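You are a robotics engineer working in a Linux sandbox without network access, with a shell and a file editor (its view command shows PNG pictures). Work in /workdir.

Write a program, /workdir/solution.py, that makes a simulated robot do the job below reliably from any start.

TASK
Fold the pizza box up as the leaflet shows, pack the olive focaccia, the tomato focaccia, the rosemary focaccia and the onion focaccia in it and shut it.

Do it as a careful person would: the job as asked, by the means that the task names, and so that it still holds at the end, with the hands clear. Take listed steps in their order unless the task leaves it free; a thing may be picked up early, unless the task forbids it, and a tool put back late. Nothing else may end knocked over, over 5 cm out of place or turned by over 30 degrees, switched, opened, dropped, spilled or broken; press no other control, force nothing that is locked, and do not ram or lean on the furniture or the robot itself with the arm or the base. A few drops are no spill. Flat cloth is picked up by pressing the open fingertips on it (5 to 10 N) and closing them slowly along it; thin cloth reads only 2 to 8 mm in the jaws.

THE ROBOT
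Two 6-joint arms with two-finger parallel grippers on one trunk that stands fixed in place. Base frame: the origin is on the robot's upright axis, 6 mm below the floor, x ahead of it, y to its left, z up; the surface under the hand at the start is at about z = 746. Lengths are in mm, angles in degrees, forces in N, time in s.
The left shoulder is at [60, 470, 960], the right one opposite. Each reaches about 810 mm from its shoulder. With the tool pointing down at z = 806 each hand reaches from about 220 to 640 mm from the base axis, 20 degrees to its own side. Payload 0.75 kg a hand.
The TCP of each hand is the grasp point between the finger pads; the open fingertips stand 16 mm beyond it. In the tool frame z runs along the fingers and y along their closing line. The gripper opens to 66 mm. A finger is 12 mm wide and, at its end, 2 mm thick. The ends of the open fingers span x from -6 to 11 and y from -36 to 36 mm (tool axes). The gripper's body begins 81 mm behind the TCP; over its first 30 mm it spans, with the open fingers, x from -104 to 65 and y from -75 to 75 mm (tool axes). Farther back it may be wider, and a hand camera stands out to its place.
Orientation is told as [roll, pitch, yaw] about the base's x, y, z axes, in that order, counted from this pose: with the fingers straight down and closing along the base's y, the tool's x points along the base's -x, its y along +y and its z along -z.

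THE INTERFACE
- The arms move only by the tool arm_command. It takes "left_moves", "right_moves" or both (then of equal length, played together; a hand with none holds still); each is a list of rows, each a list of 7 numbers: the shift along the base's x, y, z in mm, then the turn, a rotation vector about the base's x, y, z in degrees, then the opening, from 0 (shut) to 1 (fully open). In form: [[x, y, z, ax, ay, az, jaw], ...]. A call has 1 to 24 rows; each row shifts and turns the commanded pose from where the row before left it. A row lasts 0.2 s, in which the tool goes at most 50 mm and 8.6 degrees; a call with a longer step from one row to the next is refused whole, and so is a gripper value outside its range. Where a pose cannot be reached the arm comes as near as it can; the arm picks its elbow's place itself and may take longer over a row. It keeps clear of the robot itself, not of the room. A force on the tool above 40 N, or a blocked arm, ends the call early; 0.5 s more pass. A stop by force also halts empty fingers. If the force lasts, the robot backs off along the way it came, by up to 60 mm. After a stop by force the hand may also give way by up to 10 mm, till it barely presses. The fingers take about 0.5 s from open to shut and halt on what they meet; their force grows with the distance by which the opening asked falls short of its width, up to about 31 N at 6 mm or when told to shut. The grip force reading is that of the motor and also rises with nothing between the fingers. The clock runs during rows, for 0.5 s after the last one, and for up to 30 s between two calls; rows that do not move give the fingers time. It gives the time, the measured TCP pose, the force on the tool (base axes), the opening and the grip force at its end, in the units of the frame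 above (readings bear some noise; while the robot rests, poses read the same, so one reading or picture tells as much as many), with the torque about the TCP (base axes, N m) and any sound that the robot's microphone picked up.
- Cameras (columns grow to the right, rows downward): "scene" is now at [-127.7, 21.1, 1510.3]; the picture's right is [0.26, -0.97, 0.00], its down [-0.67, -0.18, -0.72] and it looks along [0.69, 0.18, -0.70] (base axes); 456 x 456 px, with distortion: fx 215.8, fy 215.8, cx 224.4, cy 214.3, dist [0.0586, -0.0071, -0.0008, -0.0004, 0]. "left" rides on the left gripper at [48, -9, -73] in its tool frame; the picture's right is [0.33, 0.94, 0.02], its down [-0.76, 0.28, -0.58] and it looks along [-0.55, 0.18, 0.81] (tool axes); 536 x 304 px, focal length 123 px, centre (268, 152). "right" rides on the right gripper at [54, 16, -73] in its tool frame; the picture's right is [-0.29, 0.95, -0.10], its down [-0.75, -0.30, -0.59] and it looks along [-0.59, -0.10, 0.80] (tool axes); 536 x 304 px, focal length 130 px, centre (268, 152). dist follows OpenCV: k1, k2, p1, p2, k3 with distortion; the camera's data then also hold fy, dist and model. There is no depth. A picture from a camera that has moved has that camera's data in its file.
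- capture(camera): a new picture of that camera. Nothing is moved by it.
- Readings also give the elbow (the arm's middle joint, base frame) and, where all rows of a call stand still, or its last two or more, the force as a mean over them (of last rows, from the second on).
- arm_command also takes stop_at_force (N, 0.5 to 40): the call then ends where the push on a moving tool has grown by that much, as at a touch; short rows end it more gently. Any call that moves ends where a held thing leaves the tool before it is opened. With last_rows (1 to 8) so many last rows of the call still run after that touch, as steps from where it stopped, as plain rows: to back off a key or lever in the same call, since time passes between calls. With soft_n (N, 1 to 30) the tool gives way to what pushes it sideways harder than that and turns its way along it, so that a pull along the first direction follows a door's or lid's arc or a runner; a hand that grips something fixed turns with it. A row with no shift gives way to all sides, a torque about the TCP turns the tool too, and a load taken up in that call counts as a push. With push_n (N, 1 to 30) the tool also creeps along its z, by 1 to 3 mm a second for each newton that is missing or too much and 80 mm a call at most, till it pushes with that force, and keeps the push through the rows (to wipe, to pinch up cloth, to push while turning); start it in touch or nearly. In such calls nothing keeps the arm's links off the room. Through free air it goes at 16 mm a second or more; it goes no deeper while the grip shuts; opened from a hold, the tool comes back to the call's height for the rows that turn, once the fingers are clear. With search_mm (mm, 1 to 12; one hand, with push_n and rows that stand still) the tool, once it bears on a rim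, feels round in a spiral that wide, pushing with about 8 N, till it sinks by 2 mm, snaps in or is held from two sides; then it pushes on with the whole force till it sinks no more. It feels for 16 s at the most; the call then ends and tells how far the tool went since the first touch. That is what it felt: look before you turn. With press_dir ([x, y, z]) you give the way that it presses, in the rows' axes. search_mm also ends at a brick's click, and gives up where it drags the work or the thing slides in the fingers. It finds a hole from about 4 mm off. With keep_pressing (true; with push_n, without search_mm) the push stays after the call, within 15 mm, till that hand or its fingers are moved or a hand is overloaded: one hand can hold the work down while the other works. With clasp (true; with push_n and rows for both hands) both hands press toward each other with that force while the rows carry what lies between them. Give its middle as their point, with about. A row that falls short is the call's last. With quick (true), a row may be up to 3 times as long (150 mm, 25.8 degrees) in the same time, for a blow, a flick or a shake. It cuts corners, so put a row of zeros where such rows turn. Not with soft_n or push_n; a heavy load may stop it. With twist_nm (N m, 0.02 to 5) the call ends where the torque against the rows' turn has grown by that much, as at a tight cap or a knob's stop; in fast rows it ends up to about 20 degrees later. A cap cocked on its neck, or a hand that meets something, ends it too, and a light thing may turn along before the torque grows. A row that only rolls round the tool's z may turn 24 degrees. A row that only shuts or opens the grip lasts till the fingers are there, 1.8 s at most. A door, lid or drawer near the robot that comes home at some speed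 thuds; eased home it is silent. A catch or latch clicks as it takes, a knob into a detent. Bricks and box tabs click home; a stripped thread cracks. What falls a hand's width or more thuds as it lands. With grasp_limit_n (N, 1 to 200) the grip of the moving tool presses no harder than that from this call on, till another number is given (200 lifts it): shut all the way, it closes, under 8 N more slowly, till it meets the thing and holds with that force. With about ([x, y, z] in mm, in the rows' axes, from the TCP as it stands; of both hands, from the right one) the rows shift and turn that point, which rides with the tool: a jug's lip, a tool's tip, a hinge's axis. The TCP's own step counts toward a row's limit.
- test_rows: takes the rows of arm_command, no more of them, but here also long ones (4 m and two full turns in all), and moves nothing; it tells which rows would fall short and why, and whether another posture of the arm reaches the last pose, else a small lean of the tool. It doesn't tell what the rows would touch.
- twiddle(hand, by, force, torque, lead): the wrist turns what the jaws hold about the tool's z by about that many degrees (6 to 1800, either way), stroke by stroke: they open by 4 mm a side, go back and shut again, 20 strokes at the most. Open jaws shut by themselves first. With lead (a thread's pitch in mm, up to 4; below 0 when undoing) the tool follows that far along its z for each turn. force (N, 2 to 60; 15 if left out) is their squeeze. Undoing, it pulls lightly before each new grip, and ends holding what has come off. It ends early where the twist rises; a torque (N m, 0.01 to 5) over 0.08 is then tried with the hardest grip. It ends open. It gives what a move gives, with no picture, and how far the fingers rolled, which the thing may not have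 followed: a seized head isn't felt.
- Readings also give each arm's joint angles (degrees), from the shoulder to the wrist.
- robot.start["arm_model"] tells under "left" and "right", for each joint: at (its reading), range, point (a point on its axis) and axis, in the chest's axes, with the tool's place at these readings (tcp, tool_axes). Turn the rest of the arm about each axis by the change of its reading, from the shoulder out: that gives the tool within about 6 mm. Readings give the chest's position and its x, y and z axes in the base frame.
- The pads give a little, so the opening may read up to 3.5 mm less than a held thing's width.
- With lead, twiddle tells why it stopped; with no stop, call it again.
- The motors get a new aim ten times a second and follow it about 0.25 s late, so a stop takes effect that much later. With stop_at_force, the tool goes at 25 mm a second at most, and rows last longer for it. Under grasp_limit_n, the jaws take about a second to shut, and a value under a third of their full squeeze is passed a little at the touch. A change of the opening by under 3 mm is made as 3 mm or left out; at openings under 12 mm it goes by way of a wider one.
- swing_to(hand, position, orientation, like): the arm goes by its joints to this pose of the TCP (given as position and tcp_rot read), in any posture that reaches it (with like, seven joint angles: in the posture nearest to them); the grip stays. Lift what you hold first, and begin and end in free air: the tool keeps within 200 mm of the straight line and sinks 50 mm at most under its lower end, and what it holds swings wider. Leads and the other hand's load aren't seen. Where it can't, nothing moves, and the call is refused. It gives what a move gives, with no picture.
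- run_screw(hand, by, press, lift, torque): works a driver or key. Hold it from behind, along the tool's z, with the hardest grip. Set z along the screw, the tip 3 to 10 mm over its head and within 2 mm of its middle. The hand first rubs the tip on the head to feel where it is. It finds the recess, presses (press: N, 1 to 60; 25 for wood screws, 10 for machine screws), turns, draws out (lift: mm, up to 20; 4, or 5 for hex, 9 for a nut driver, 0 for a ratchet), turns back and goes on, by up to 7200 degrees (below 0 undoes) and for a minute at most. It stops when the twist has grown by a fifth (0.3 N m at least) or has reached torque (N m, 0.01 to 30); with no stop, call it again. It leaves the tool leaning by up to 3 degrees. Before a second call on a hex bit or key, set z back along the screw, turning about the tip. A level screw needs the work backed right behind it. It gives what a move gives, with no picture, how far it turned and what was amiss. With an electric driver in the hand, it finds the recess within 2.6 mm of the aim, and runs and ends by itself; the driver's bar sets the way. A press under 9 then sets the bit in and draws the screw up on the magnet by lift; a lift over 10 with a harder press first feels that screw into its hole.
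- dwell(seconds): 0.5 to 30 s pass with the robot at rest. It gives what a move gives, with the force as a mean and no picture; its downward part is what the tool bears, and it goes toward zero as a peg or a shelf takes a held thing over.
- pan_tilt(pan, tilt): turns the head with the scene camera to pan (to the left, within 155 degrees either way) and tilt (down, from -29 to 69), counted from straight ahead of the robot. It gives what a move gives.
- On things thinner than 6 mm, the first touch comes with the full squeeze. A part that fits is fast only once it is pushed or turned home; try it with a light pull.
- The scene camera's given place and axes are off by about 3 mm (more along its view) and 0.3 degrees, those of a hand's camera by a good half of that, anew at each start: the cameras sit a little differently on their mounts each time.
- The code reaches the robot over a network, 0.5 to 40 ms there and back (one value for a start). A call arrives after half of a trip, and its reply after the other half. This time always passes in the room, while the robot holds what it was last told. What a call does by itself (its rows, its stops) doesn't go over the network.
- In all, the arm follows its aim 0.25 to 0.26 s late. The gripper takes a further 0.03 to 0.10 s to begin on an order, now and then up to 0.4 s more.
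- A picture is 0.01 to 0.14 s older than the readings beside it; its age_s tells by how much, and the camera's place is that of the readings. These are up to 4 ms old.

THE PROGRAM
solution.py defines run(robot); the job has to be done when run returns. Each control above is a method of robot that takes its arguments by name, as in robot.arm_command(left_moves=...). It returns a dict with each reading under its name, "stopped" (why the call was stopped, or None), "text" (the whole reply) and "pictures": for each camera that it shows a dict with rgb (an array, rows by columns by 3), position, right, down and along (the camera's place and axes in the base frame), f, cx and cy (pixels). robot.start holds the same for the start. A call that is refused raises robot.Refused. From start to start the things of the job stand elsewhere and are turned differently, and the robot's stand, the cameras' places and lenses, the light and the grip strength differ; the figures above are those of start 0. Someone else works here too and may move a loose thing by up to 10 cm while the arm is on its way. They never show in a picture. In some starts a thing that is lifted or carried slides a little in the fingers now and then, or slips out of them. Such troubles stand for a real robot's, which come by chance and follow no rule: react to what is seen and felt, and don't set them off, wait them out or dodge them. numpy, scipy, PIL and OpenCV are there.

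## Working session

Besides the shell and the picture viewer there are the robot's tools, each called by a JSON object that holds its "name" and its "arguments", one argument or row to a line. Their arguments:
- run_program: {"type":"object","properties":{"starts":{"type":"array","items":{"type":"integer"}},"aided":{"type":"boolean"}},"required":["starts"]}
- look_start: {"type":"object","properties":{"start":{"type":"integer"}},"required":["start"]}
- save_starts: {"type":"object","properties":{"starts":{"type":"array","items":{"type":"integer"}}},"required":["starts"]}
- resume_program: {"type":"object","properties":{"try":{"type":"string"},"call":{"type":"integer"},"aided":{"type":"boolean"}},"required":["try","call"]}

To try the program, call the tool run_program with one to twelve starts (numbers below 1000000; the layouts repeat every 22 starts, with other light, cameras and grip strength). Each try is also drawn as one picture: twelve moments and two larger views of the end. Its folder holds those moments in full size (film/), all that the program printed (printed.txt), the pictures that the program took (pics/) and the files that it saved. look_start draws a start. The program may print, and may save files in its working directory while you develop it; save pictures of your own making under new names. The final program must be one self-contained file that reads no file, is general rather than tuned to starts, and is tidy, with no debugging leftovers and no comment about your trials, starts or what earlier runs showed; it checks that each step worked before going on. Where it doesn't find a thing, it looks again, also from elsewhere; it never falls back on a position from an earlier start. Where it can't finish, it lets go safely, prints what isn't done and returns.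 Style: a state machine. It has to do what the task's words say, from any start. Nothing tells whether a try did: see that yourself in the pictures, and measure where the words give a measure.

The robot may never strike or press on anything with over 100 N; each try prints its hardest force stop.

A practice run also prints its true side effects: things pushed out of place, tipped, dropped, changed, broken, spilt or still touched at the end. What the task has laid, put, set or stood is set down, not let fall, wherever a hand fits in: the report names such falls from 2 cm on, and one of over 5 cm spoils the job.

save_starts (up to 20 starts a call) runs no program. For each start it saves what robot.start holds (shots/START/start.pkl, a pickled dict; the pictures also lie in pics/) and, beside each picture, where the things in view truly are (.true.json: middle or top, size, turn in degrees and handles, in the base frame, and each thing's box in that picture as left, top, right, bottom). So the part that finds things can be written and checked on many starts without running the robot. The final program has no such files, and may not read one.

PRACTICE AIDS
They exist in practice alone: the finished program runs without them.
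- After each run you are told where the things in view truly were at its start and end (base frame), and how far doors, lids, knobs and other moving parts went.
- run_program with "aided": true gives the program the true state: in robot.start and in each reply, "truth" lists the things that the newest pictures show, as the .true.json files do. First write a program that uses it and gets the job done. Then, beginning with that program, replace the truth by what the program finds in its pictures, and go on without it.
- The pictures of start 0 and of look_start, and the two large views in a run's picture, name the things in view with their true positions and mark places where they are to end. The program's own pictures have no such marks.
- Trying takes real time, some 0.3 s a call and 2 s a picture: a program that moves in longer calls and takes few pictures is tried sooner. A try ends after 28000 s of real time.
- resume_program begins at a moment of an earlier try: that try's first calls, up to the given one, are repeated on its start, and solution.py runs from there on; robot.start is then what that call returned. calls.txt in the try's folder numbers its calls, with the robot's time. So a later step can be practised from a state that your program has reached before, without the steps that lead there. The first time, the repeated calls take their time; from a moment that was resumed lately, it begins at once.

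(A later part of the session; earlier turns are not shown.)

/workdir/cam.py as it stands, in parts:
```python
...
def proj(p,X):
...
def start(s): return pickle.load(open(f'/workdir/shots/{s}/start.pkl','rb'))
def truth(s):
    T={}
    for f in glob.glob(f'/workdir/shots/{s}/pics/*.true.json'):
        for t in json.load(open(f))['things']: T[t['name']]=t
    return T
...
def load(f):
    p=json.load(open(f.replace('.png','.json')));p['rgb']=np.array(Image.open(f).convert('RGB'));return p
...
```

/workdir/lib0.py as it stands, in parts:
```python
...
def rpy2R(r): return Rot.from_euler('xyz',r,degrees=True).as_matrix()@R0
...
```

View /workdir/pics/m.png

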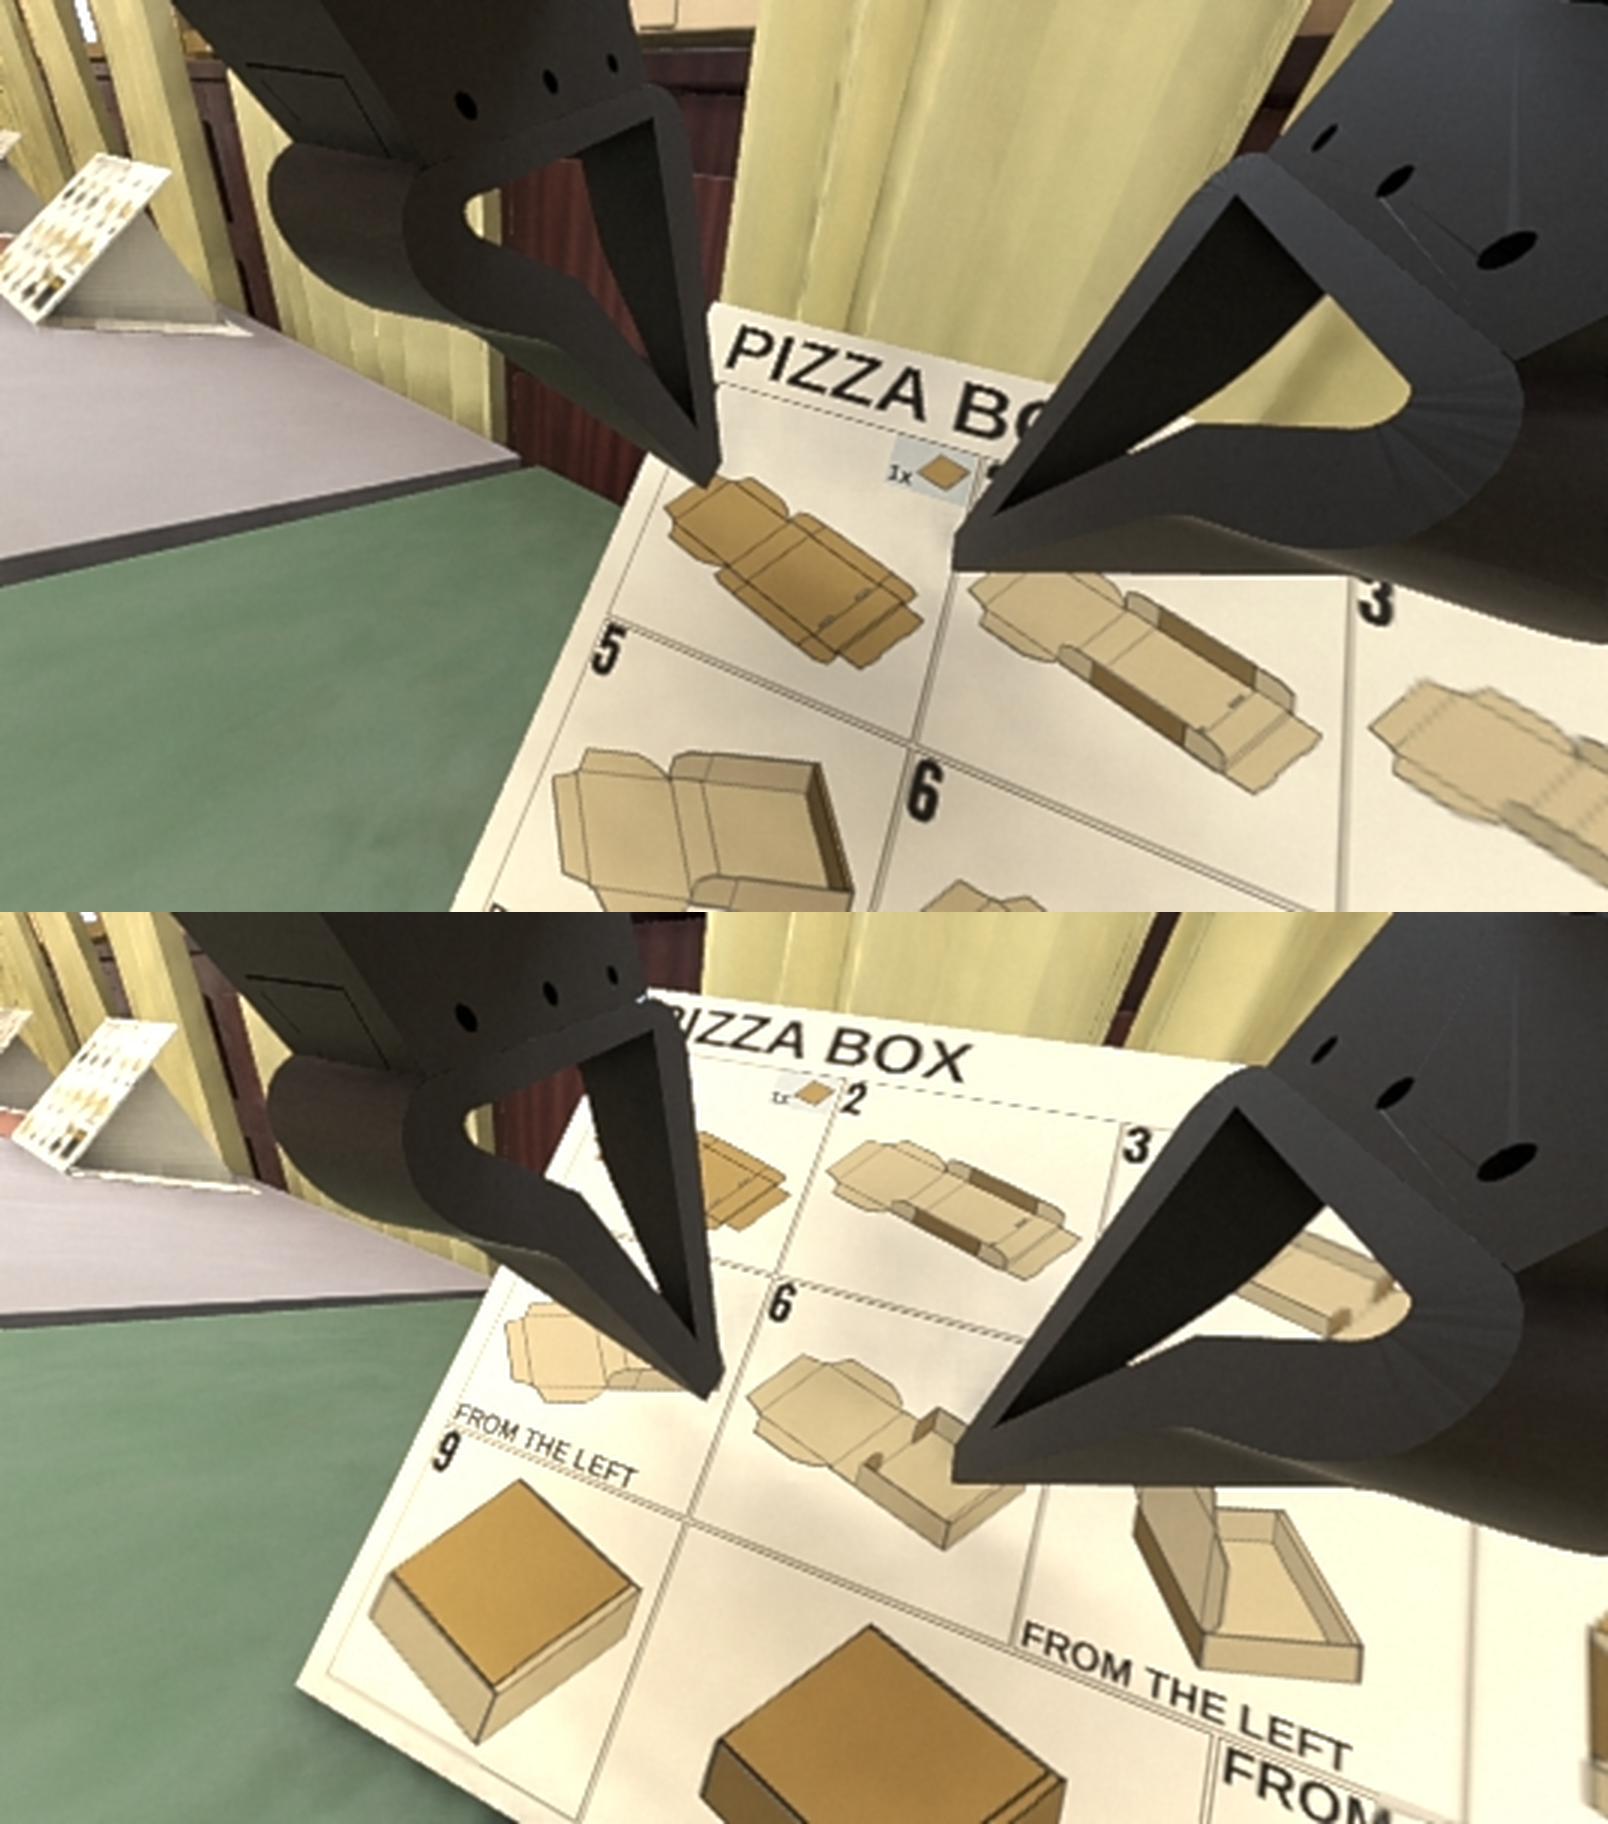

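```bash
cd /workdir && python3 -c "
from cam import *
D='runs/003_start0/pics/'
a=Image.open(D+'009_left.png').rotate(180).crop((40,100,320,304)).resize((1120,816),Image.LANCZOS)
b=Image.open(D+'011_left.png').rotate(180).crop((225,65,345,185)).resize((816,816),Image.LANCZOS)
W=Image.new('RGB',(1936,816));W.paste(a,(0,0));W.paste(b,(1120,0));W.save('pics/a.png')
ims=[]
for s in (12,3,20):
    d=start(s);p=d['pictures']['scene'];T=truth(s);b=T['pizza box'];z=b['foot_top_z'][1];y=np.radians(b['yaw'])
    U,V=np.meshgrid(np.arange(170,-170,-.5),np.arange(350,-210,-.5),indexing='ij')
    X=b['centre'][0]+U*np.cos(y)-V*np.sin(y);Y=b['centre'][1]+U*np.sin(y)+V*np.cos(y)
    uv=proj(p,np.c_[X.ravel(),Y.ravel(),np.full(X.size,z)]).reshape(*X.shape,2).astype('f')
    ims.append(cv2.remap(p['rgb'],uv[...,0],uv[...,1],cv2.INTER_CUBIC))
Image.fromarray(ims[1]).save('pics/m.png')
for s in range(22):
    d=start(s)
    from lib0 import *
    o=[]
    for h in('left','right'):
        p=d['pictures'][h];R=rpy2R(d[h+'_tcp_rot']);o+=[np.round(R.T@(p['position']-d[h+'_position'])),np.round(R.T@p['along']*100),p['f'],p['rgb'].shape[:2],p.get('dist')]
    p=d['pictures']['scene']
    print(s,*o,p['position'],p['f'],p['rgb'].shape[:2])
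"

```

```text
0 [ 48.  -9. -73.] [-55.  18.  81.] 123.0 (304, 536) None [ 53.  17. -73.] [-59. -10.  80.] 130.5 (304, 536) None [-127.7   21.1 1510.3] 215.8 (456, 456)
1 [ 49. -16. -73.] [-52.  10.  85.] 123.3 (304, 536) None [ 47.  17. -71.] [-57.  -9.  81.] 134.7 (304, 536) None [-140.6   -3.4 1489.5] 202.6 (456, 456)
2 [ 45. -12. -70.] [-56.  15.  82.] 146.5 (304, 536) None [ 45.  15. -71.] [-52. -15.  84.] 125.0 (304, 536) None [-137.1    0.3 1493.1] 205.2 (456, 456)
3 [ 47. -18. -74.] [-63.  15.  76.] 147.0 (304, 536) None [ 52.  17. -74.] [-59.  -9.  80.] 132.2 (304, 536) None [-141.3    9.9 1489.3] 193.2 (456, 456)
4 [ 53. -15. -74.] [-58.  20.  79.] 135.3 (304, 536) None [ 49.  16. -74.] [-51. -15.  84.] 139.9 (304, 536) None [-134.   -11.7 1497.9] 196.3 (456, 456)
5 [ 51. -15. -71.] [-55.  21.  81.] 147.5 (304, 536) None [ 53.  17. -71.] [-56.  -8.  82.] 147.3 (304, 536) None [-136.1   -6.9 1494.5] 180.0 (456, 456)
6 [ 48.  -8. -72.] [-55.  14.  83.] 125.2 (304, 536) None [ 47.   8. -69.] [-58. -18.  79.] 148.2 (304, 536) None [-141.3   -9.7 1489.3] 186.4 (456, 456)
7 [ 50.  -9. -73.] [-50.  17.  85.] 140.0 (304, 536) None [ 46.  12. -71.] [-59. -19.  78.] 139.6 (304, 536) None [-126.9    0.9 1506.9] 169.1 (456, 456)
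8 [ 53. -11. -75.] [-52.   9.  85.] 148.2 (304, 536) None [ 49.  17. -73.] [-55. -14.  82.] 141.2 (304, 536) None [-138.4  -12.1 1492.7] 170.6 (456, 456)
9 [ 56. -17. -75.] [-55.   8.  83.] 138.8 (304, 536) None [ 46.  18. -69.] [-54. -11.  83.] 121.7 (304, 536) None [-134.4   18.7 1499.2] 177.9 (456, 456)
10 [ 47.  -9. -71.] [-55.  16.  82.] 132.3 (304, 536) None [ 51.  11. -70.] [-51. -18.  84.] 131.6 (304, 536) None [-124.3    2.8 1511.7] 207.0 (456, 456)
11 [ 55.  -9. -76.] [-52.  18.  84.] 144.3 (304, 536) None [ 46.  14. -70.] [-51. -15.  85.] 122.5 (304, 536) None [-137.2  -16.1 1495.1] 165.9 (456, 456)
12 [ 51. -17. -74.] [-60.  23.  77.] 137.5 (304, 536) None [ 44.  18. -70.] [-54. -13.  83.] 136.2 (304, 536) None [-132.   -21.7 1503.7] 205.7 (456, 456)
13 [ 48. -16. -72.] [-64.  13.  76.] 126.6 (304, 536) None [ 50.  18. -68.] [-54. -21.  82.] 138.8 (304, 536) None [-126.7   16.4 1510.1] 178.4 (456, 456)
14 [ 50. -12. -71.] [-57.  22.  79.] 135.3 (304, 536) None [ 48.  11. -74.] [-60.  -9.  79.] 125.8 (304, 536) None [-132.3  -11.1 1500.1] 199.7 (456, 456)
15 [ 53. -16. -74.] [-50.  18.  85.] 135.6 (304, 536) None [ 46.  13. -70.] [-63. -13.  77.] 122.3 (304, 536) None [-142.4    2.1 1487.6] 170.1 (456, 456)
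16 [ 49. -17. -74.] [-54.  19.  82.] 118.2 (304, 536) None [ 48.  11. -74.] [-56.  -8.  83.] 149.5 (304, 536) None [-123.7    3.4 1513. ] 168.4 (456, 456)
17 [ 44. -18. -70.] [-56.  17.  81.] 145.4 (304, 536) None [ 49.  12. -72.] [-63. -17.  76.] 135.0 (304, 536) None [-141.4   -4.4 1488.7] 223.3 (456, 456)
18 [ 55. -13. -75.] [-53.  17.  83.] 139.1 (304, 536) None [ 51.  17. -74.] [-58. -17.  79.] 122.0 (304, 536) None [-136.   -14.1 1496.1] 199.1 (456, 456)
19 [ 49. -15. -73.] [-59.  19.  79.] 145.3 (304, 536) None [ 51.  19. -70.] [-63. -15.  76.] 132.3 (304, 536) None [-127.9    9.6 1506.2] 194.2 (456, 456)
20 [ 50. -10. -71.] [-55.  18.  82.] 123.6 (304, 536) None [ 53.  18. -73.] [-64. -14.  75.] 125.8 (304, 536) None [-130.5   -9.1 1502.2] 205.8 (456, 456)
21 [ 54. -12. -75.] [-56.  16.  81.] 118.9 (304, 536) None [ 52.  21. -71.] [-63. -13.  76.] 122.2 (304, 536) None [-127.5    0.5 1506.1] 180.1 (456, 456)
```

View /workdir/pics/a.png

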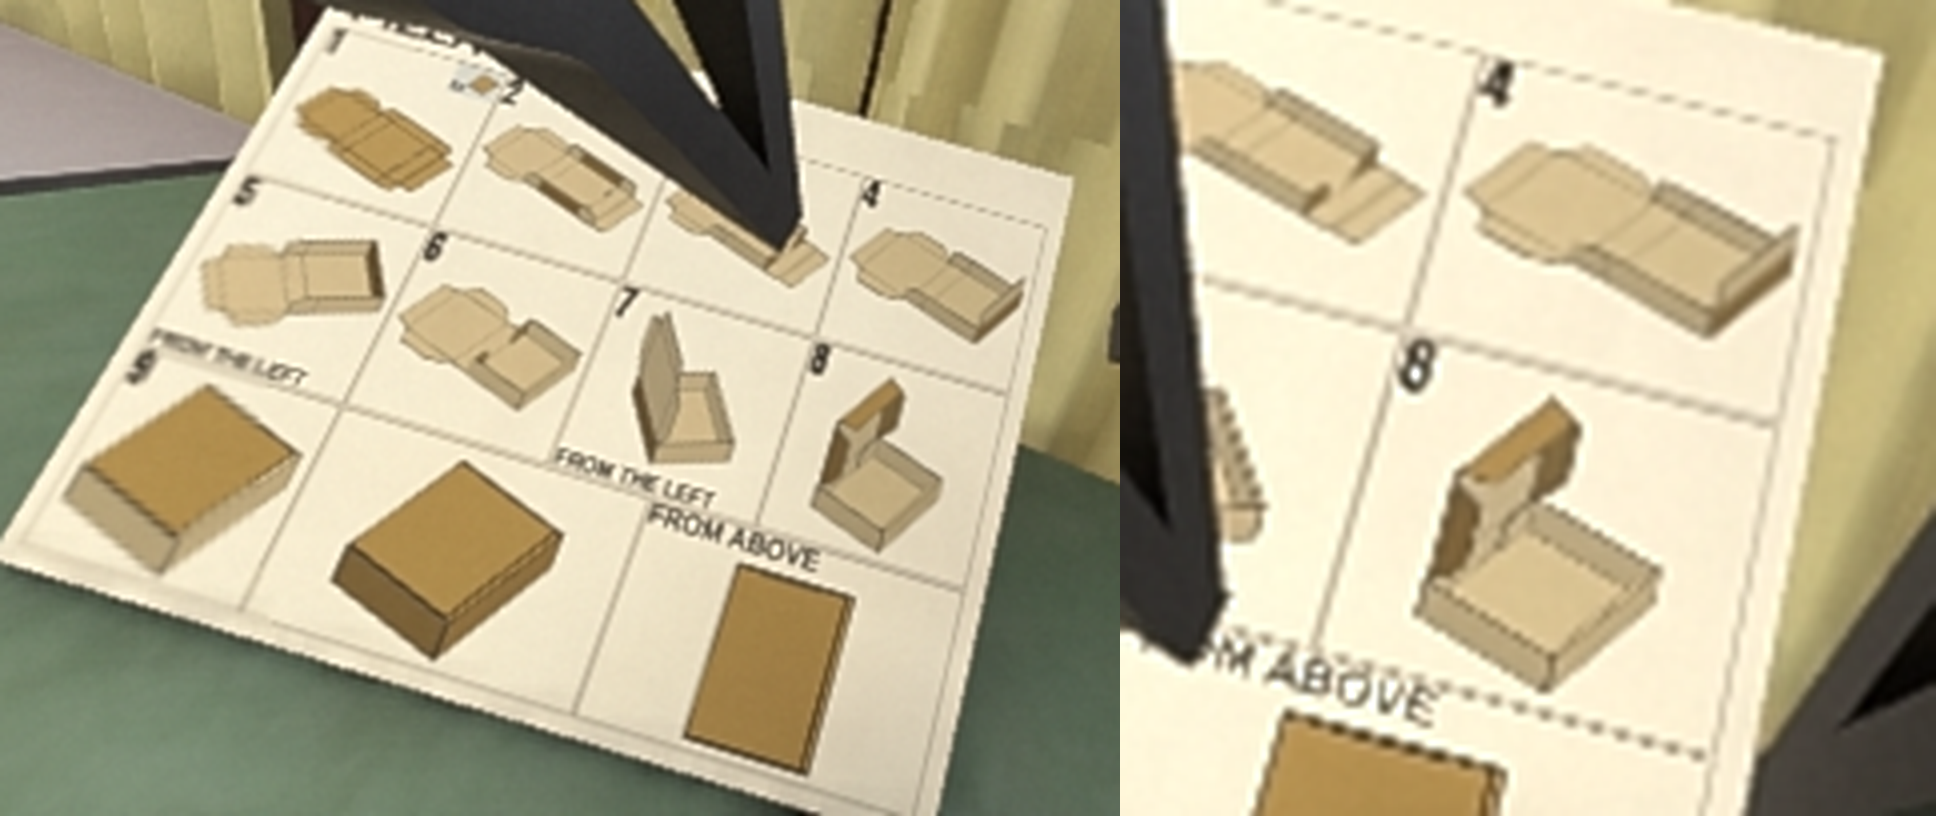

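View /workdir/pics/m.png

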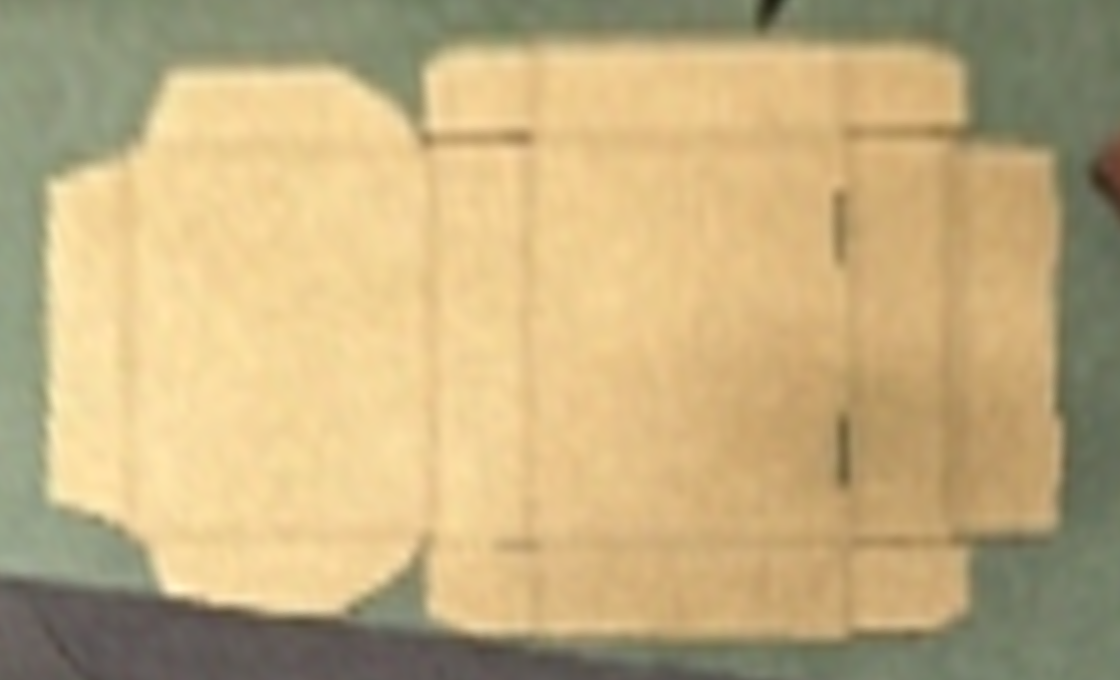

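```bash
cd /workdir && cat > lib0.py <<'E'
import numpy as np, pickle
from scipy.spatial.transform import Rotation as Rot
R0=np.diag([-1.,1,-1])
def rpy2R(r): return Rot.from_euler('xyz',r,degrees=True).as_matrix()@R0
def R2rpy(R): return Rot.from_matrix(R@R0).as_euler('xyz',degrees=True)
def rv(v): return Rot.from_rotvec(v,degrees=True).as_matrix()
np.set_printoptions(precision=1,suppress=True,linewidth=200)
LOG=[]
class Bot:
    def __init__(s,robot):
        s.r=robot; s.last=robot.start
        s.cmd={h:s.pose(h) for h in('left','right')}
    def pose(s,h): return np.array(s.last[h+'_position'],float),rpy2R(s.last[h+'_tcp_rot'])
    def go(s,h,p,rpy,jaw=1,v=40,w=8,**kw):
        p0,Ra=s.cmd[h]; Rb=rpy2R(rpy) if np.ndim(rpy)==1 else rpy
        d=np.array(p,float)-p0; rv=Rot.from_matrix(Rb@Ra.T).as_rotvec(degrees=True)
        n=int(max(1,np.ceil(np.linalg.norm(d)/v),np.ceil(np.linalg.norm(rv)/w)))
        rows=[[*map(float,d/n),*map(float,rv/n),jaw]]*n+[[0,0,0,0,0,0,jaw]]*2
        for i in range(0,len(rows),24):
            s.last=s.r.arm_command(**{h+'_moves':rows[i:i+24]},**kw)
        s.cmd[h]=(np.array(p,float),Rb)
        ex={k:v for k,v in s.last.items() if k not in s.r.start and 'allow' not in k}
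        LOG.append(('go',h,s.cmd[h],s.last))
        if ex or s.last['stopped']: print('go',h,np.array(p),'->',s.last[h+'_position'],s.last['stopped'],ex)
    def cap(s,c):
        r=s.r.capture(camera=c); LOG.append(('cap',c,r,s.last)); return r
    def save(s): pickle.dump(LOG,open('log.pkl','wb'))
E
cat lib0.py > solution.py; cat >> solution.py <<'E'
def run(robot):
    b=Bot(robot)
    park={'left':[330,480,1000],'right':[330,-480,1000]}
    for h in park: b.go(h,park[h],[0,0,0],0)
    b.cap('scene')
    for h,sg in (('left',1),('right',-1)):
        P=[([380,50,950],[0,25,0]),([380,50,950],[0,25,-90*sg]),([380,50,900],[0,0,-45*sg]),([380,40+60*sg,830],[0,0,-90*sg]),
           ([380,40+60*sg,830],[0,-30,-90*sg]),([290,50,830],[0,0,0]),([420,50+50*sg,830],[0,0,-170*sg]),([380,50,830],[-30*sg,0,0]),([380,50+60*sg,830],[30*sg,0,0]),
           ([380,40-60*sg,830],[0,40,90*sg]),([380,40+60*sg,830],[0,40,90*sg]),([380,40+160*sg,830],[0,40,90*sg])]
        if h=='left': P+=[([450,300,820],[0,25,0]),([300,300,820],[0,20,-90]),([450,170,820],[0,25,0])]
        for p,r in P:
            b.go(h,p,r,0); r=b.cap(h)
        b.go(h,park[h],[0,0,0],0)
    print(r.keys())
    b.go('left',[380,70,900],[0,0,0],0)
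    b.go('right',[380,-40,930],[0,-50,90],1); b.cap('right')
    b.go('left',[380,70,900],[0,0,-90],0); b.cap('right')
    b.go('left',[380,70,900],[0,0,-90],1); b.cap('right');b.cap('left')
    b.save()
E
```

```text
(no output)
```

{"name": "run_program", "arguments": {
  "starts": [20],
  "aided": true
}}

```text
start 20: the program ran to its end; ended at 81 s after 67 calls; force stops 0; side effects: none; picture: runs/005_start20/film.png
truly, at the start (base frame, mm): pizza box middle [388.0, 48.0, 737.0], turned -1.0 degrees; olive focaccia middle [294.0, -323.0, 758.0], turned -96.0 degrees; pizza box inside top [388.0, 49.0, 738.0], turned -1.0 degrees; tomato focaccia middle [346.0, -236.0, 758.0], turned -102.0 degrees; rosemary focaccia middle [368.0, -342.0, 758.0], turned 90.0 degrees; onion focaccia middle [452.0, -270.0, 758.0], turned -172.0 degrees; pizza box front wall middle [386.0, -58.0, 737.0], turned to -0.0 degrees (shut 90.0, open 0.0); pizza box wall top middle [385.0, -86.0, 737.0], turned to -0.0 degrees (shut 90.0, open 0.0); pizza box left side middle [262.0, 50.0, 737.0], turned to 0.0 degrees (shut 90.0, open 0.0); pizza box left front ear middle [260.0, -57.0, 737.0], turned to -0.0 degrees (shut 90.0, open 0.0); pizza box inner wall middle [385.0, -112.0, 737.0], turned to -0.0 degrees (shut 90.0, open 0.0); pizza box back wall middle [390.0, 153.0, 737.0], turned to -0.0 degrees (shut 90.0, open 0.0); pizza box right side middle [513.0, 45.0, 737.0], turned to 0.0 degrees (shut 90.0, open 0.0); pizza box right front ear middle [511.0, -62.0, 737.0], turned to -0.0 degrees (shut 90.0, open 0.0); serving board middle [365.0, -292.0, 742.0], turned -119.0 degrees; pizza box left back ear middle [264.0, 155.0, 737.0], turned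 to 0.0 degrees (shut 90.0, open 0.0)
truly, at the end (base frame, mm): pizza box middle [388.0, 48.0, 737.0], turned -1.0 degrees; olive focaccia middle [294.0, -323.0, 758.0], turned -96.0 degrees; pizza box inside top [388.0, 49.0, 738.0], turned -1.0 degrees; tomato focaccia middle [346.0, -236.0, 758.0], turned -102.0 degrees; rosemary focaccia middle [368.0, -342.0, 758.0], turned 90.0 degrees; onion focaccia middle [452.0, -270.0, 758.0], turned -172.0 degrees; pizza box back wall middle [390.0, 153.0, 737.0], turned to -0.0 degrees (shut 90.0, open 0.0); pizza box left back ear middle [264.0, 155.0, 737.0], turned to 0.0 degrees (shut 90.0, open 0.0); pizza box left side middle [262.0, 50.0, 737.0], turned to 0.0 degrees (shut 90.0, open 0.0); serving board middle [365.0, -292.0, 742.0], turned -119.0 degrees; pizza box inner wall middle [385.0, -112.0, 737.0], turned to -0.0 degrees (shut 90.0, open 0.0); pizza box lid middle [392.0, 254.0, 737.0], turned to 0.0 degrees (shut 90.0, open 0.0); pizza box left lid wing middle [276.0, 259.0, 737.0], turned to 0.0 degrees (shut 90.0, open 0.0); pizza box wall top middle [385.0, -86.0, 737.0], turned to -0.0 degrees (shut 90.0, open 0.0); pizza box front wall middle [386.0, -58.0, 737.0], turned to -0.0 degrees (shut 90.0, open 0.0); pizza box left front ear middle [260.0, -57.0, 737.0], turned to -0.0 degrees (shut 90.0, open 0.0)
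truly, parts that move: pizza box front wall turns from 90 (shut) to 0 (open) degrees: -0 at the start, -0 to -0 on the way, -0 at the end; pizza box wall top turns from 90 (shut) to 0 (open) degrees: -0 at the start, -0 to -0 on the way, -0 at the end; pizza box left side turns from 90 (shut) to 0 (open) degrees: 0 at the start, 0 to 0 on the way, 0 at the end; pizza box left front ear turns from 90 (shut) to 0 (open) degrees: -0 at the start, -0 to -0 on the way, -0 at the end; pizza box inner wall turns from 90 (shut) to 0 (open) degrees: -0 at the start, -0 to -0 on the way, -0 at the end; pizza box back wall turns from 90 (shut) to 0 (open) degrees: -0 at the start, -0 to -0 on the way, -0 at the end; pizza box right side turns from 90 (shut) to 0 (open) degrees: 0 at the start, 0 to 0 on the way, 0 at the end; pizza box right front ear turns from 90 (shut) to 0 (open) degrees: -0 at the start, -0 to -0 on the way, -0 at the end
.0 mm and 6.0 degrees)'}
go right [380  50 900] -> [372.0, -43.4, 893.8] None {'left_mean force': [1.63, -0.88, 0.9], 'right_mean force': [3.12, 2.72, -0.87]}
go right [380 -20 830] -> [364.9, -112.9, 834.5] None {'left_mean force': [1.83, -0.85, 0.52], 'right_mean force': [-3.35, -1.81, 0.14]}
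go right [380 -20 830] -> [370.8, -110.1, 838.0] None {'left_mean force': [1.55, -1.09, 0.54], 'right_mean force': [0.52, 0.31, 1.07]}
go right [290  50 830] -> [303.3, -67.8, 825.3] None {'right hand out of reach, approached as far as the arm can': "row 10 (row 10: the arm can't take that pose from this posture; short by 9.0 mm and 7.0 degrees)"}
go right [420   0 830] -> [397.6, -96.5, 837.1] None {'right hand out of reach, approached as far as the arm can': 'row 16 (row 16: joint 2 at its end (1 is at the shoulder); short by 4.0 mm and 4.0 degrees)'}
go right [380  50 830] -> [363.5, -56.2, 828.3] None {'right hand out of reach, approached as far as the arm can': 'row 20 (row 20: joint 4 at its end (1 is at the shoulder); short by 4.0 mm and 5.0 degrees)'}
go right [380 -10 830] -> [360.8, -63.2, 823.9] None {'right hand out of reach, approached as far as the arm can': 'row 1 (row 1: joint 4 at its end (1 is at the shoulder); short by 3.0 mm and 4.0 degrees)'}
go right [380 100 830] -> [360.1, -62.5, 823.9] None {'right hand out of reach, approached as far as the arm can': 'row 1 (row 1: joint 4 at its end (1 is at the shoulder); short by 8.0 mm and 7.0 degrees)'}
go right [380 -20 830] -> [365.5, -174.8, 834.2] None {'left_mean force': [1.48, -1.07, 0.26], 'right_mean force': [1.44, 1.3, -1.89]}
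go right [ 380 -120  830] -> [364.8, -276.0, 838.0] None {'left_mean force': [1.57, -1.14, 0.47], 'right_mean force': [1.86, 0.7, -2.56]}
go right [ 330 -480 1000] -> [313.9, -634.0, 1007.2] None {'left_mean force': [1.38, -1.13, 0.13], 'right_mean force': [-2.22, 2.31, -0.7]}
dict_keys(['stopped', 'text', 'taken', 'truth', 'pictures'])
go left [380  70 900] -> [344.1, 120.4, 905.0] None {'left_mean force': [-0.93, 3.07, 0.27], 'right_mean force': [-2.18, 2.32, -1.05]}
go right [380 -40 930] -> [363.0, -200.5, 937.8] None {'left_mean force': [-0.81, 3.46, 0.56], 'right_mean force': [-2.98, -0.82, 0.22]}
go left [380  70 900] -> [339.7, 112.3, 900.2] None {'left_mean force': [1.07, -2.36, -1.46], 'right_mean force': [-2.98, -1.66, -0.07]}
go left [380  70 900] -> [339.8, 113.2, 899.6] None {'left_mean force': [0.99, -2.18, -1.84], 'right_mean force': [-2.86, -1.08, 0.2]}
```

```bash
cd /workdir && cut -c1-260 runs/005_start20/printed.txt | head -22; python3 -c "
from cam import *
L=pickle.load(open('runs/005_start20/log.pkl','rb'))
ims=[l[2]['pictures'][l[1]]['rgb'] for l in L if l[0]=='cap' and l[1]!='scene']
print(len(ims))
sel=[ims[i][::-1,::-1] for i in (0,1,3,9,12,13,14,15,17,27,28,29)]
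Image.fromarray(np.vstack([np.hstack(sel[i*3:i*3+3]) for i in range(4)])).save('pics/m.png')
print([t for t in L[-1][2]['truth']][:3] if isinstance(L[-1][2]['truth'],list) else L[-1][2]['truth'])
print(L[-3][3].keys())
"

```

```text
go left [ 330  480 1000] -> [328.0, 477.5, 1011.7] None {'left_mean force': [2.42, -0.27, 0.75], 'right_mean force': [0.13, -0.82, -0.18]}
go right [ 330 -480 1000] -> [332.3, -477.6, 999.4] None {'left_mean force': [2.38, -0.26, 0.54], 'right_mean force': [2.4, 0.17, 0.86]}
go left [380  50 950] -> [383.2, 55.8, 951.2] None {'left_mean force': [-2.07, 2.21, -0.11], 'right_mean force': [2.27, 0.57, 0.69]}
go left [380  50 950] -> [383.0, 55.2, 951.8] None {'left hand out of reach, approached as far as the arm can': 'row 1 (row 1: the arm is stretched; short by 2.0 mm and 6.0 degrees)'}
go left [380  50 900] -> [376.7, 56.2, 896.6] None {'left_mean force': [2.8, -2.56, -0.91], 'right_mean force': [2.52, 0.27, 0.7]}
go left [380 100 830] -> [371.5, 104.2, 835.2] None {'left_mean force': [-3.42, 2.07, 0.61], 'right_mean force': [2.83, 0.33, 0.46]}
go left [380 100 830] -> [376.2, 103.3, 837.7] None {'left_mean force': [0.52, -0.42, 0.97], 'right_mean force': [2.61, 0.58, 0.47]}
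go left [290  50 830] -> [287.1, 59.5, 834.3] None {'left_mean force': [-1.08, 2.63, 0.9], 'right_mean force': [2.57, 0.23, 0.64]}
go left [420 100 830] -> [294.9, 58.3, 833.7] None {'left hand out of reach, approached as far as the arm can': 'row 3 (row 3: joint 4 at its end (1 is at the shoulder); short by 9.0 mm and 8.0 degrees)'}
go left [380  50 830] -> [262.9, 20.8, 835.0] None {'left hand out of reach, approached as far as the arm can': 'row 18 (row 18: joint 4 at its end (1 is at the shoulder); short by 2.0 mm and 4.0 degrees)'}
go left [380 110 830] -> [266.1, 45.4, 834.6] None {'left hand out of reach, approached as far as the arm can': 'row 4 (row 4: joint 5 at its end (1 is at the shoulder); short by 5.0 mm and 6.0 degrees)'}
go left [380 -20 830] -> [263.8, 27.3, 831.0] None {'left hand out of reach, approached as far as the arm can': 'row 3 (row 3: joint 4 at its end (1 is at the shoulder); short by 10.0 mm and 8.0 degrees)'}
go left [380 100 830] -> [265.0, 144.2, 830.1] None {'left_mean force': [1.47, -3.04, -1.25], 'right_mean force': [2.66, 0.15, 0.43]}
go left [380 200 830] -> [263.5, 245.3, 835.6] None {'left_mean force': [1.73, -2.05, -1.17], 'right_mean force': [2.63, 0.3, 0.92]}
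go left [450 300 820] -> [334.7, 342.2, 827.8] None {'left_mean force': [1.27, -1.83, -1.16], 'right_mean force': [2.27, 0.47, 0.69]}
go left [300 300 820] -> [263.0, 343.8, 829.0] None {'left hand out of reach, approached as far as the arm can': "row 7 (row 7: the arm would meet the robot's body; short by 13.0 mm and 8.0 degrees)"}
go left [450 170 820] -> [407.9, 215.0, 826.4] None {'left_mean force': [-1.65, 2.12, 0.65], 'right_mean force': [2.56, 0.55, 0.53]}
go left [ 330  480 1000] -> [293.0, 523.7, 1007.5] None {'left_mean force': [0.8, -0.63, 0.58], 'right_mean force': [2.3, 0.52, 0.65]}
go right [380  50 950] -> [374.9, -40.2, 957.3] None {'right hand out of reach, approached as far as the arm can': 'row 12 (row 12: the arm is stretched; short by 13.0 mm and 1.0 degrees)'}
go right [380  50 950] -> [372.9, -42.0, 952.2] None {'right hand out of reach, approached as far as the arm can': 'row 1 (row 1: the arm is stretched; short by 2.0 mm and 6.0 degrees)'}
go right [380  50 900] -> [372.0, -43.4, 893.8] None {'left_mean force': [1.63, -0.88, 0.9], 'right_mean force': [3.12, 2.72, -0.87]}
go right [380 -20 830] -> [364.9, -112.9, 834.5] None {'left_mean force': [1.83, -0.85, 0.52], 'right_mean force': [-3.35, -1.81, 0.14]}
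31
[{'name': 'pizza box', 'centre': [388.0, 48.0, 737.0], 'size': [203.0, 163.0, 3.0], 'yaw': -1.0, 'tilt': 0, 'foot_top_z': [735.0, 738.0]}, {'name': 'olive focaccia', 'centre': [294.0, -323.0, 758.0], 'size': [54.0, 41.0, 21.0], 'yaw': -96.0, 'tilt': 0, 'foot_top_z': [748.0, 769.0]}, {'name': 'pizza box inside', 'top': [388.0, 49.0, 738.0], 'size': [176.0, 126.0], 'yaw': -1.0}]
dict_keys(['stopped', 'text', 't', 'left_position', 'left_tcp_rot', 'left_force', 'left_mean force', 'left_torque', 'left_grip_width', 'left_grip_force', 'left_joint angles', 'left_elbow', 'right_position', 'right_tcp_rot', 'right_force', 'right_mean force', 'right_torque', 'right_grip_width', 'right_grip_force', 'right_joint angles', 'right_elbow', "left joints allow a turn about the tool's z of", 'chest position', 'chest axes', 'head pan, tilt', 'truth', 'pictures'])
```

View /workdir/pics/m.png

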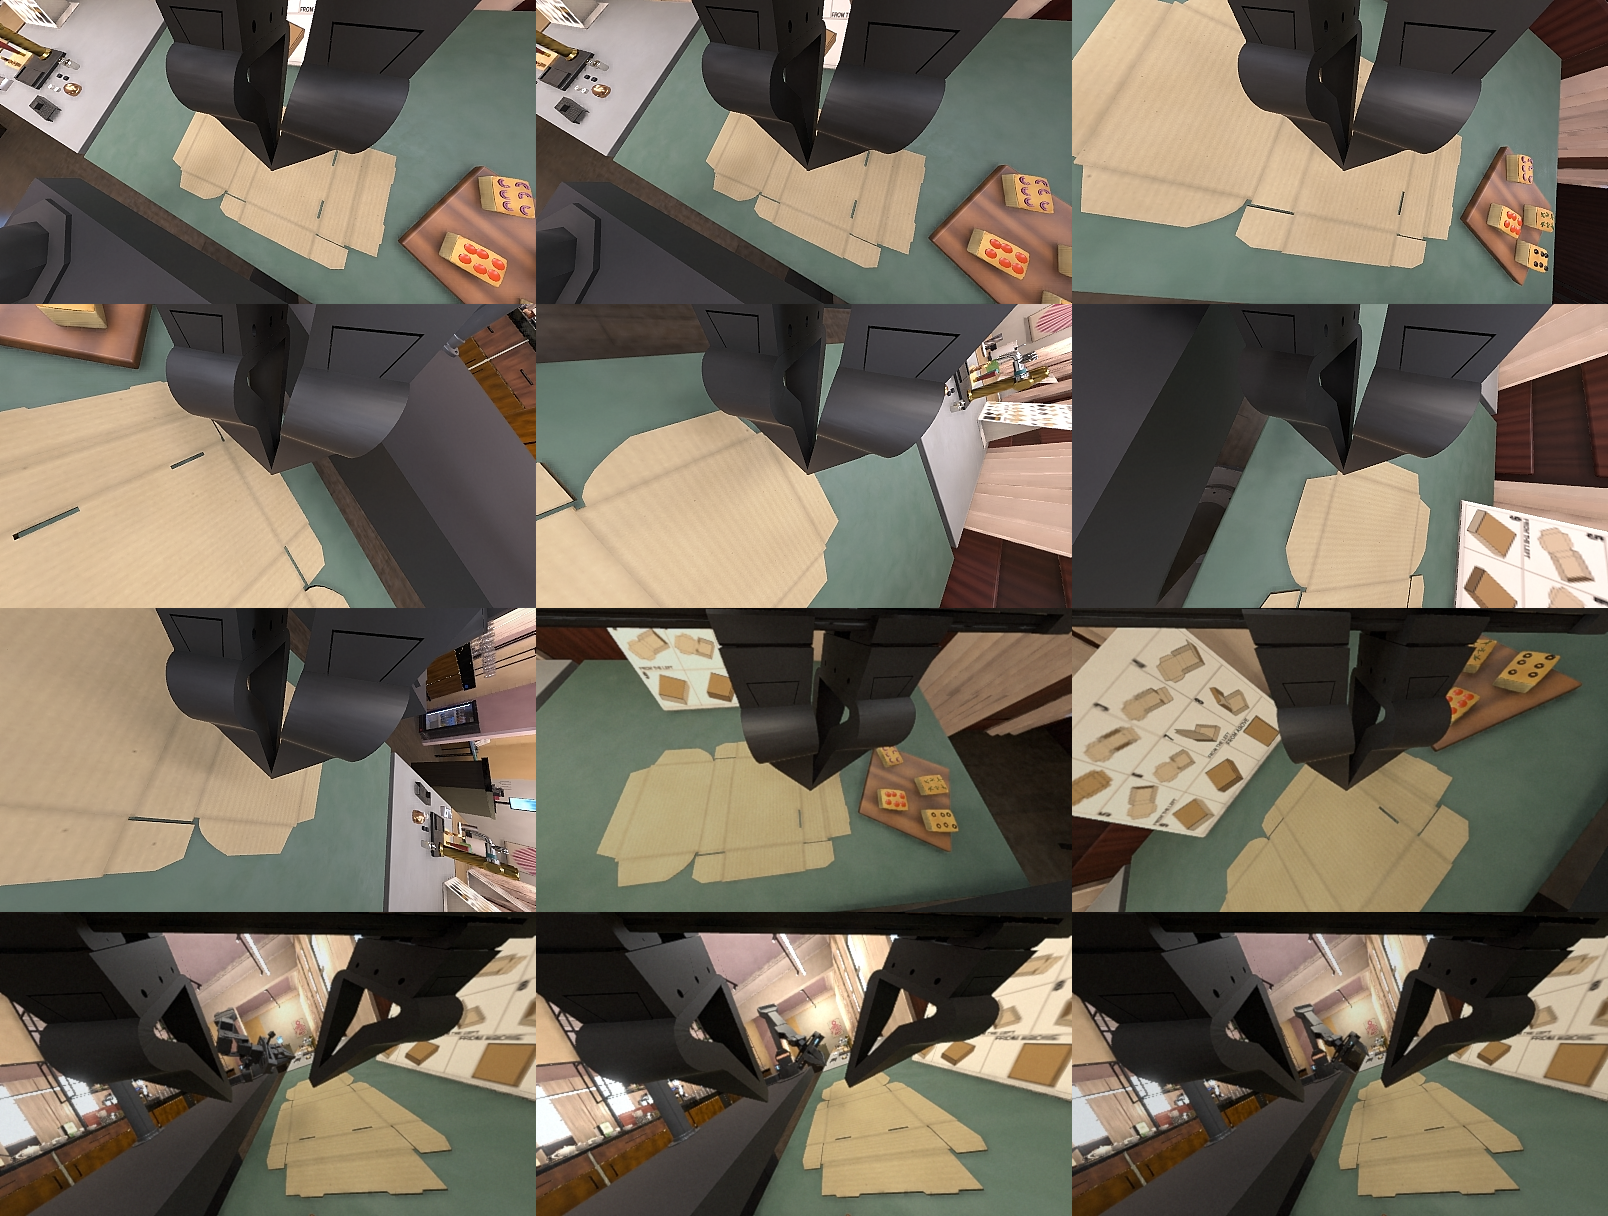

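```bash
cd /workdir && cat > geo_truth.py <<'E'
from cam import *
np.set_printoptions(precision=2,suppress=True,linewidth=200)
S=[]
def pts(T):
    P={}
    for n,t in T.items():
        if 'pizza' not in n: continue
        if 'centre' in t: P[n,'c']=np.array(t['centre'])
        if 'top' in t: P[n,'t']=np.array(t['top'])
        if 'pivot' in t: P[n,'p']=np.array(t['pivot'])
        for i,h in enumerate(t.get('handles',[])): P[n,'h%d'%i]=np.array(h)
    return P
for s in range(22): S.append((pts(truth(s)),truth(s)['pizza box']))
L=pickle.load(open('runs/005_start20/log.pkl','rb'));T={}
for l in L:
    if l[0]=='cap':
        for t in l[2]['truth']: T[t['name']]=t
S[20]=(pts(T),T['pizza box']);print(T['leaflet'],T['pizza box lid flap'])
poses=[(np.array(b['centre']),np.radians(b['yaw'])) for _,b in S]
Rz=lambda y:np.array([[np.cos(y),-np.sin(y),0],[np.sin(y),np.cos(y),0],[0,0,1]])
for it in range(10):
    M={}
    for (P,_),(c,y) in zip(S,poses):
        for k,v in P.items(): M.setdefault(k,[]).append(Rz(y).T@(v-c))
    N={k:len(v) for k,v in M.items()};M={k:np.mean(v,0) for k,v in M.items()}
    for i,(P,_) in enumerate(S):
        A=np.array([M[k] for k in P]);B=np.array(list(P.values()));a=A-A.mean(0);b=B-B.mean(0)
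        y=np.arctan2((a[:,0]*b[:,1]-a[:,1]*b[:,0]).sum(),(a[:,:2]*b[:,:2]).sum());poses[i]=(B.mean(0)-Rz(y)@A.mean(0),y)
for k in sorted(M): print(k,M[k],N[k])
print(poses[20],poses[0])
pickle.dump(poses,open('true_poses.pkl','wb'))
E
python3 geo_truth.py
```

```text
Traceback (most recent call last):
  File "/workdir/geo_truth.py", line 18, in <module>
    S[20]=(pts(T),T['pizza box']);print(T['leaflet'],T['pizza box lid flap'])
                                        ~^^^^^^^^^^^
KeyError: 'leaflet'
```

```bash
cd /workdir && sed -i "s/print(T\['leaflet'\],T\['pizza box lid flap'\])/print(T.get('pizza box lid flap'))/" geo_truth.py && python3 geo_truth.py
```

```text
{'name': 'pizza box lid flap', 'centre': [394.0, 350.0, 737.0], 'handles': [[394.0, 362.0, 737.0]], 'moves': 'turns', 'axis': [1.0, -0.02, 0.0], 'pivot': [393.0, 330.0, 737.0], 'now': 0.0, 'shut_open': [90.0, 0.0]}
('pizza box', 'c') [ 0.01 -0.   -0.  ] 22
('pizza box back wall', 'c') [  0.16 105.83  -0.  ] 22
('pizza box back wall', 'p') [ 0.19 81.63 -0.  ] 22
('pizza box front wall', 'c') [   0.1  -105.73   -0.  ] 22
('pizza box front wall', 'p') [  0.11 -81.57  -0.  ] 22
('pizza box inner wall', 'c') [   0.16 -159.94    0.  ] 21
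('pizza box inner wall', 'h0') [   0.09 -175.77    0.  ] 21
('pizza box inner wall', 'p') [   0.08 -136.35    0.  ] 21
('pizza box inside', 't') [0.06 1.74 1.41] 22
('pizza box left back ear', 'c') [-125.41  105.11   -0.  ] 20
('pizza box left back ear', 'h0') [-115.73  125.72   -0.  ] 20
('pizza box left back ear', 'p') [-126.25   78.22   -0.  ] 20
('pizza box left front ear', 'c') [-125.39 -107.33    0.  ] 18
('pizza box left front ear', 'h0') [-115.75 -130.25    0.  ] 18
('pizza box left front ear', 'p') [-126.22  -78.12    0.  ] 18
('pizza box left lid wing', 'c') [-115.39  209.32    0.01] 4
('pizza box left lid wing', 'h0') [-129.06  220.11    0.01] 4
('pizza box left lid wing', 'p') [-96.92 206.28   0.01] 4
('pizza box left side', 'c') [-125.64    0.03   -0.  ] 21
('pizza box left side', 'p') [-101.42    0.03   -0.  ] 21
('pizza box lid', 'c') [  0.04 206.32  -0.01] 4
('pizza box lid', 'p') [  0.16 129.71  -0.01] 4
('pizza box lid flap', 'c') [  0.47 302.48   0.01] 1
('pizza box lid flap', 'h0') [  0.23 314.48   0.01] 1
('pizza box lid flap', 'p') [ -0.14 282.46   0.01] 1
('pizza box right back ear', 'c') [125.72 105.16  -0.  ] 10
('pizza box right back ear', 'h0') [121.33 125.7   -0.  ] 10
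('pizza box right back ear', 'p') [126.27  78.01  -0.  ] 10
('pizza box right front ear', 'c') [ 125.56 -107.37    0.  ] 19
('pizza box right front ear', 'h0') [ 121.18 -130.1     0.  ] 19
('pizza box right front ear', 'p') [126.24 -78.17   0.  ] 19
('pizza box right lid wing', 'c') [115.6  209.55   0.  ] 3
('pizza box right lid wing', 'h0') [128.84 220.41   0.  ] 3
('pizza box right lid wing', 'p') [ 96.91 206.34   0.  ] 3
('pizza box right side', 'c') [125.73  -0.    -0.  ] 21
('pizza box right side', 'p') [101.57   0.1   -0.  ] 21
('pizza box wall top', 'c') [   0.03 -133.18   -0.  ] 22
('pizza box wall top', 'p') [  -0.03 -129.58   -0.  ] 22
(array([387.54,  47.59, 736.99]), np.float64(-0.019806808140378853)) (array([386.26, 265.14, 747.98]), np.float64(-0.2412149291864113))
```

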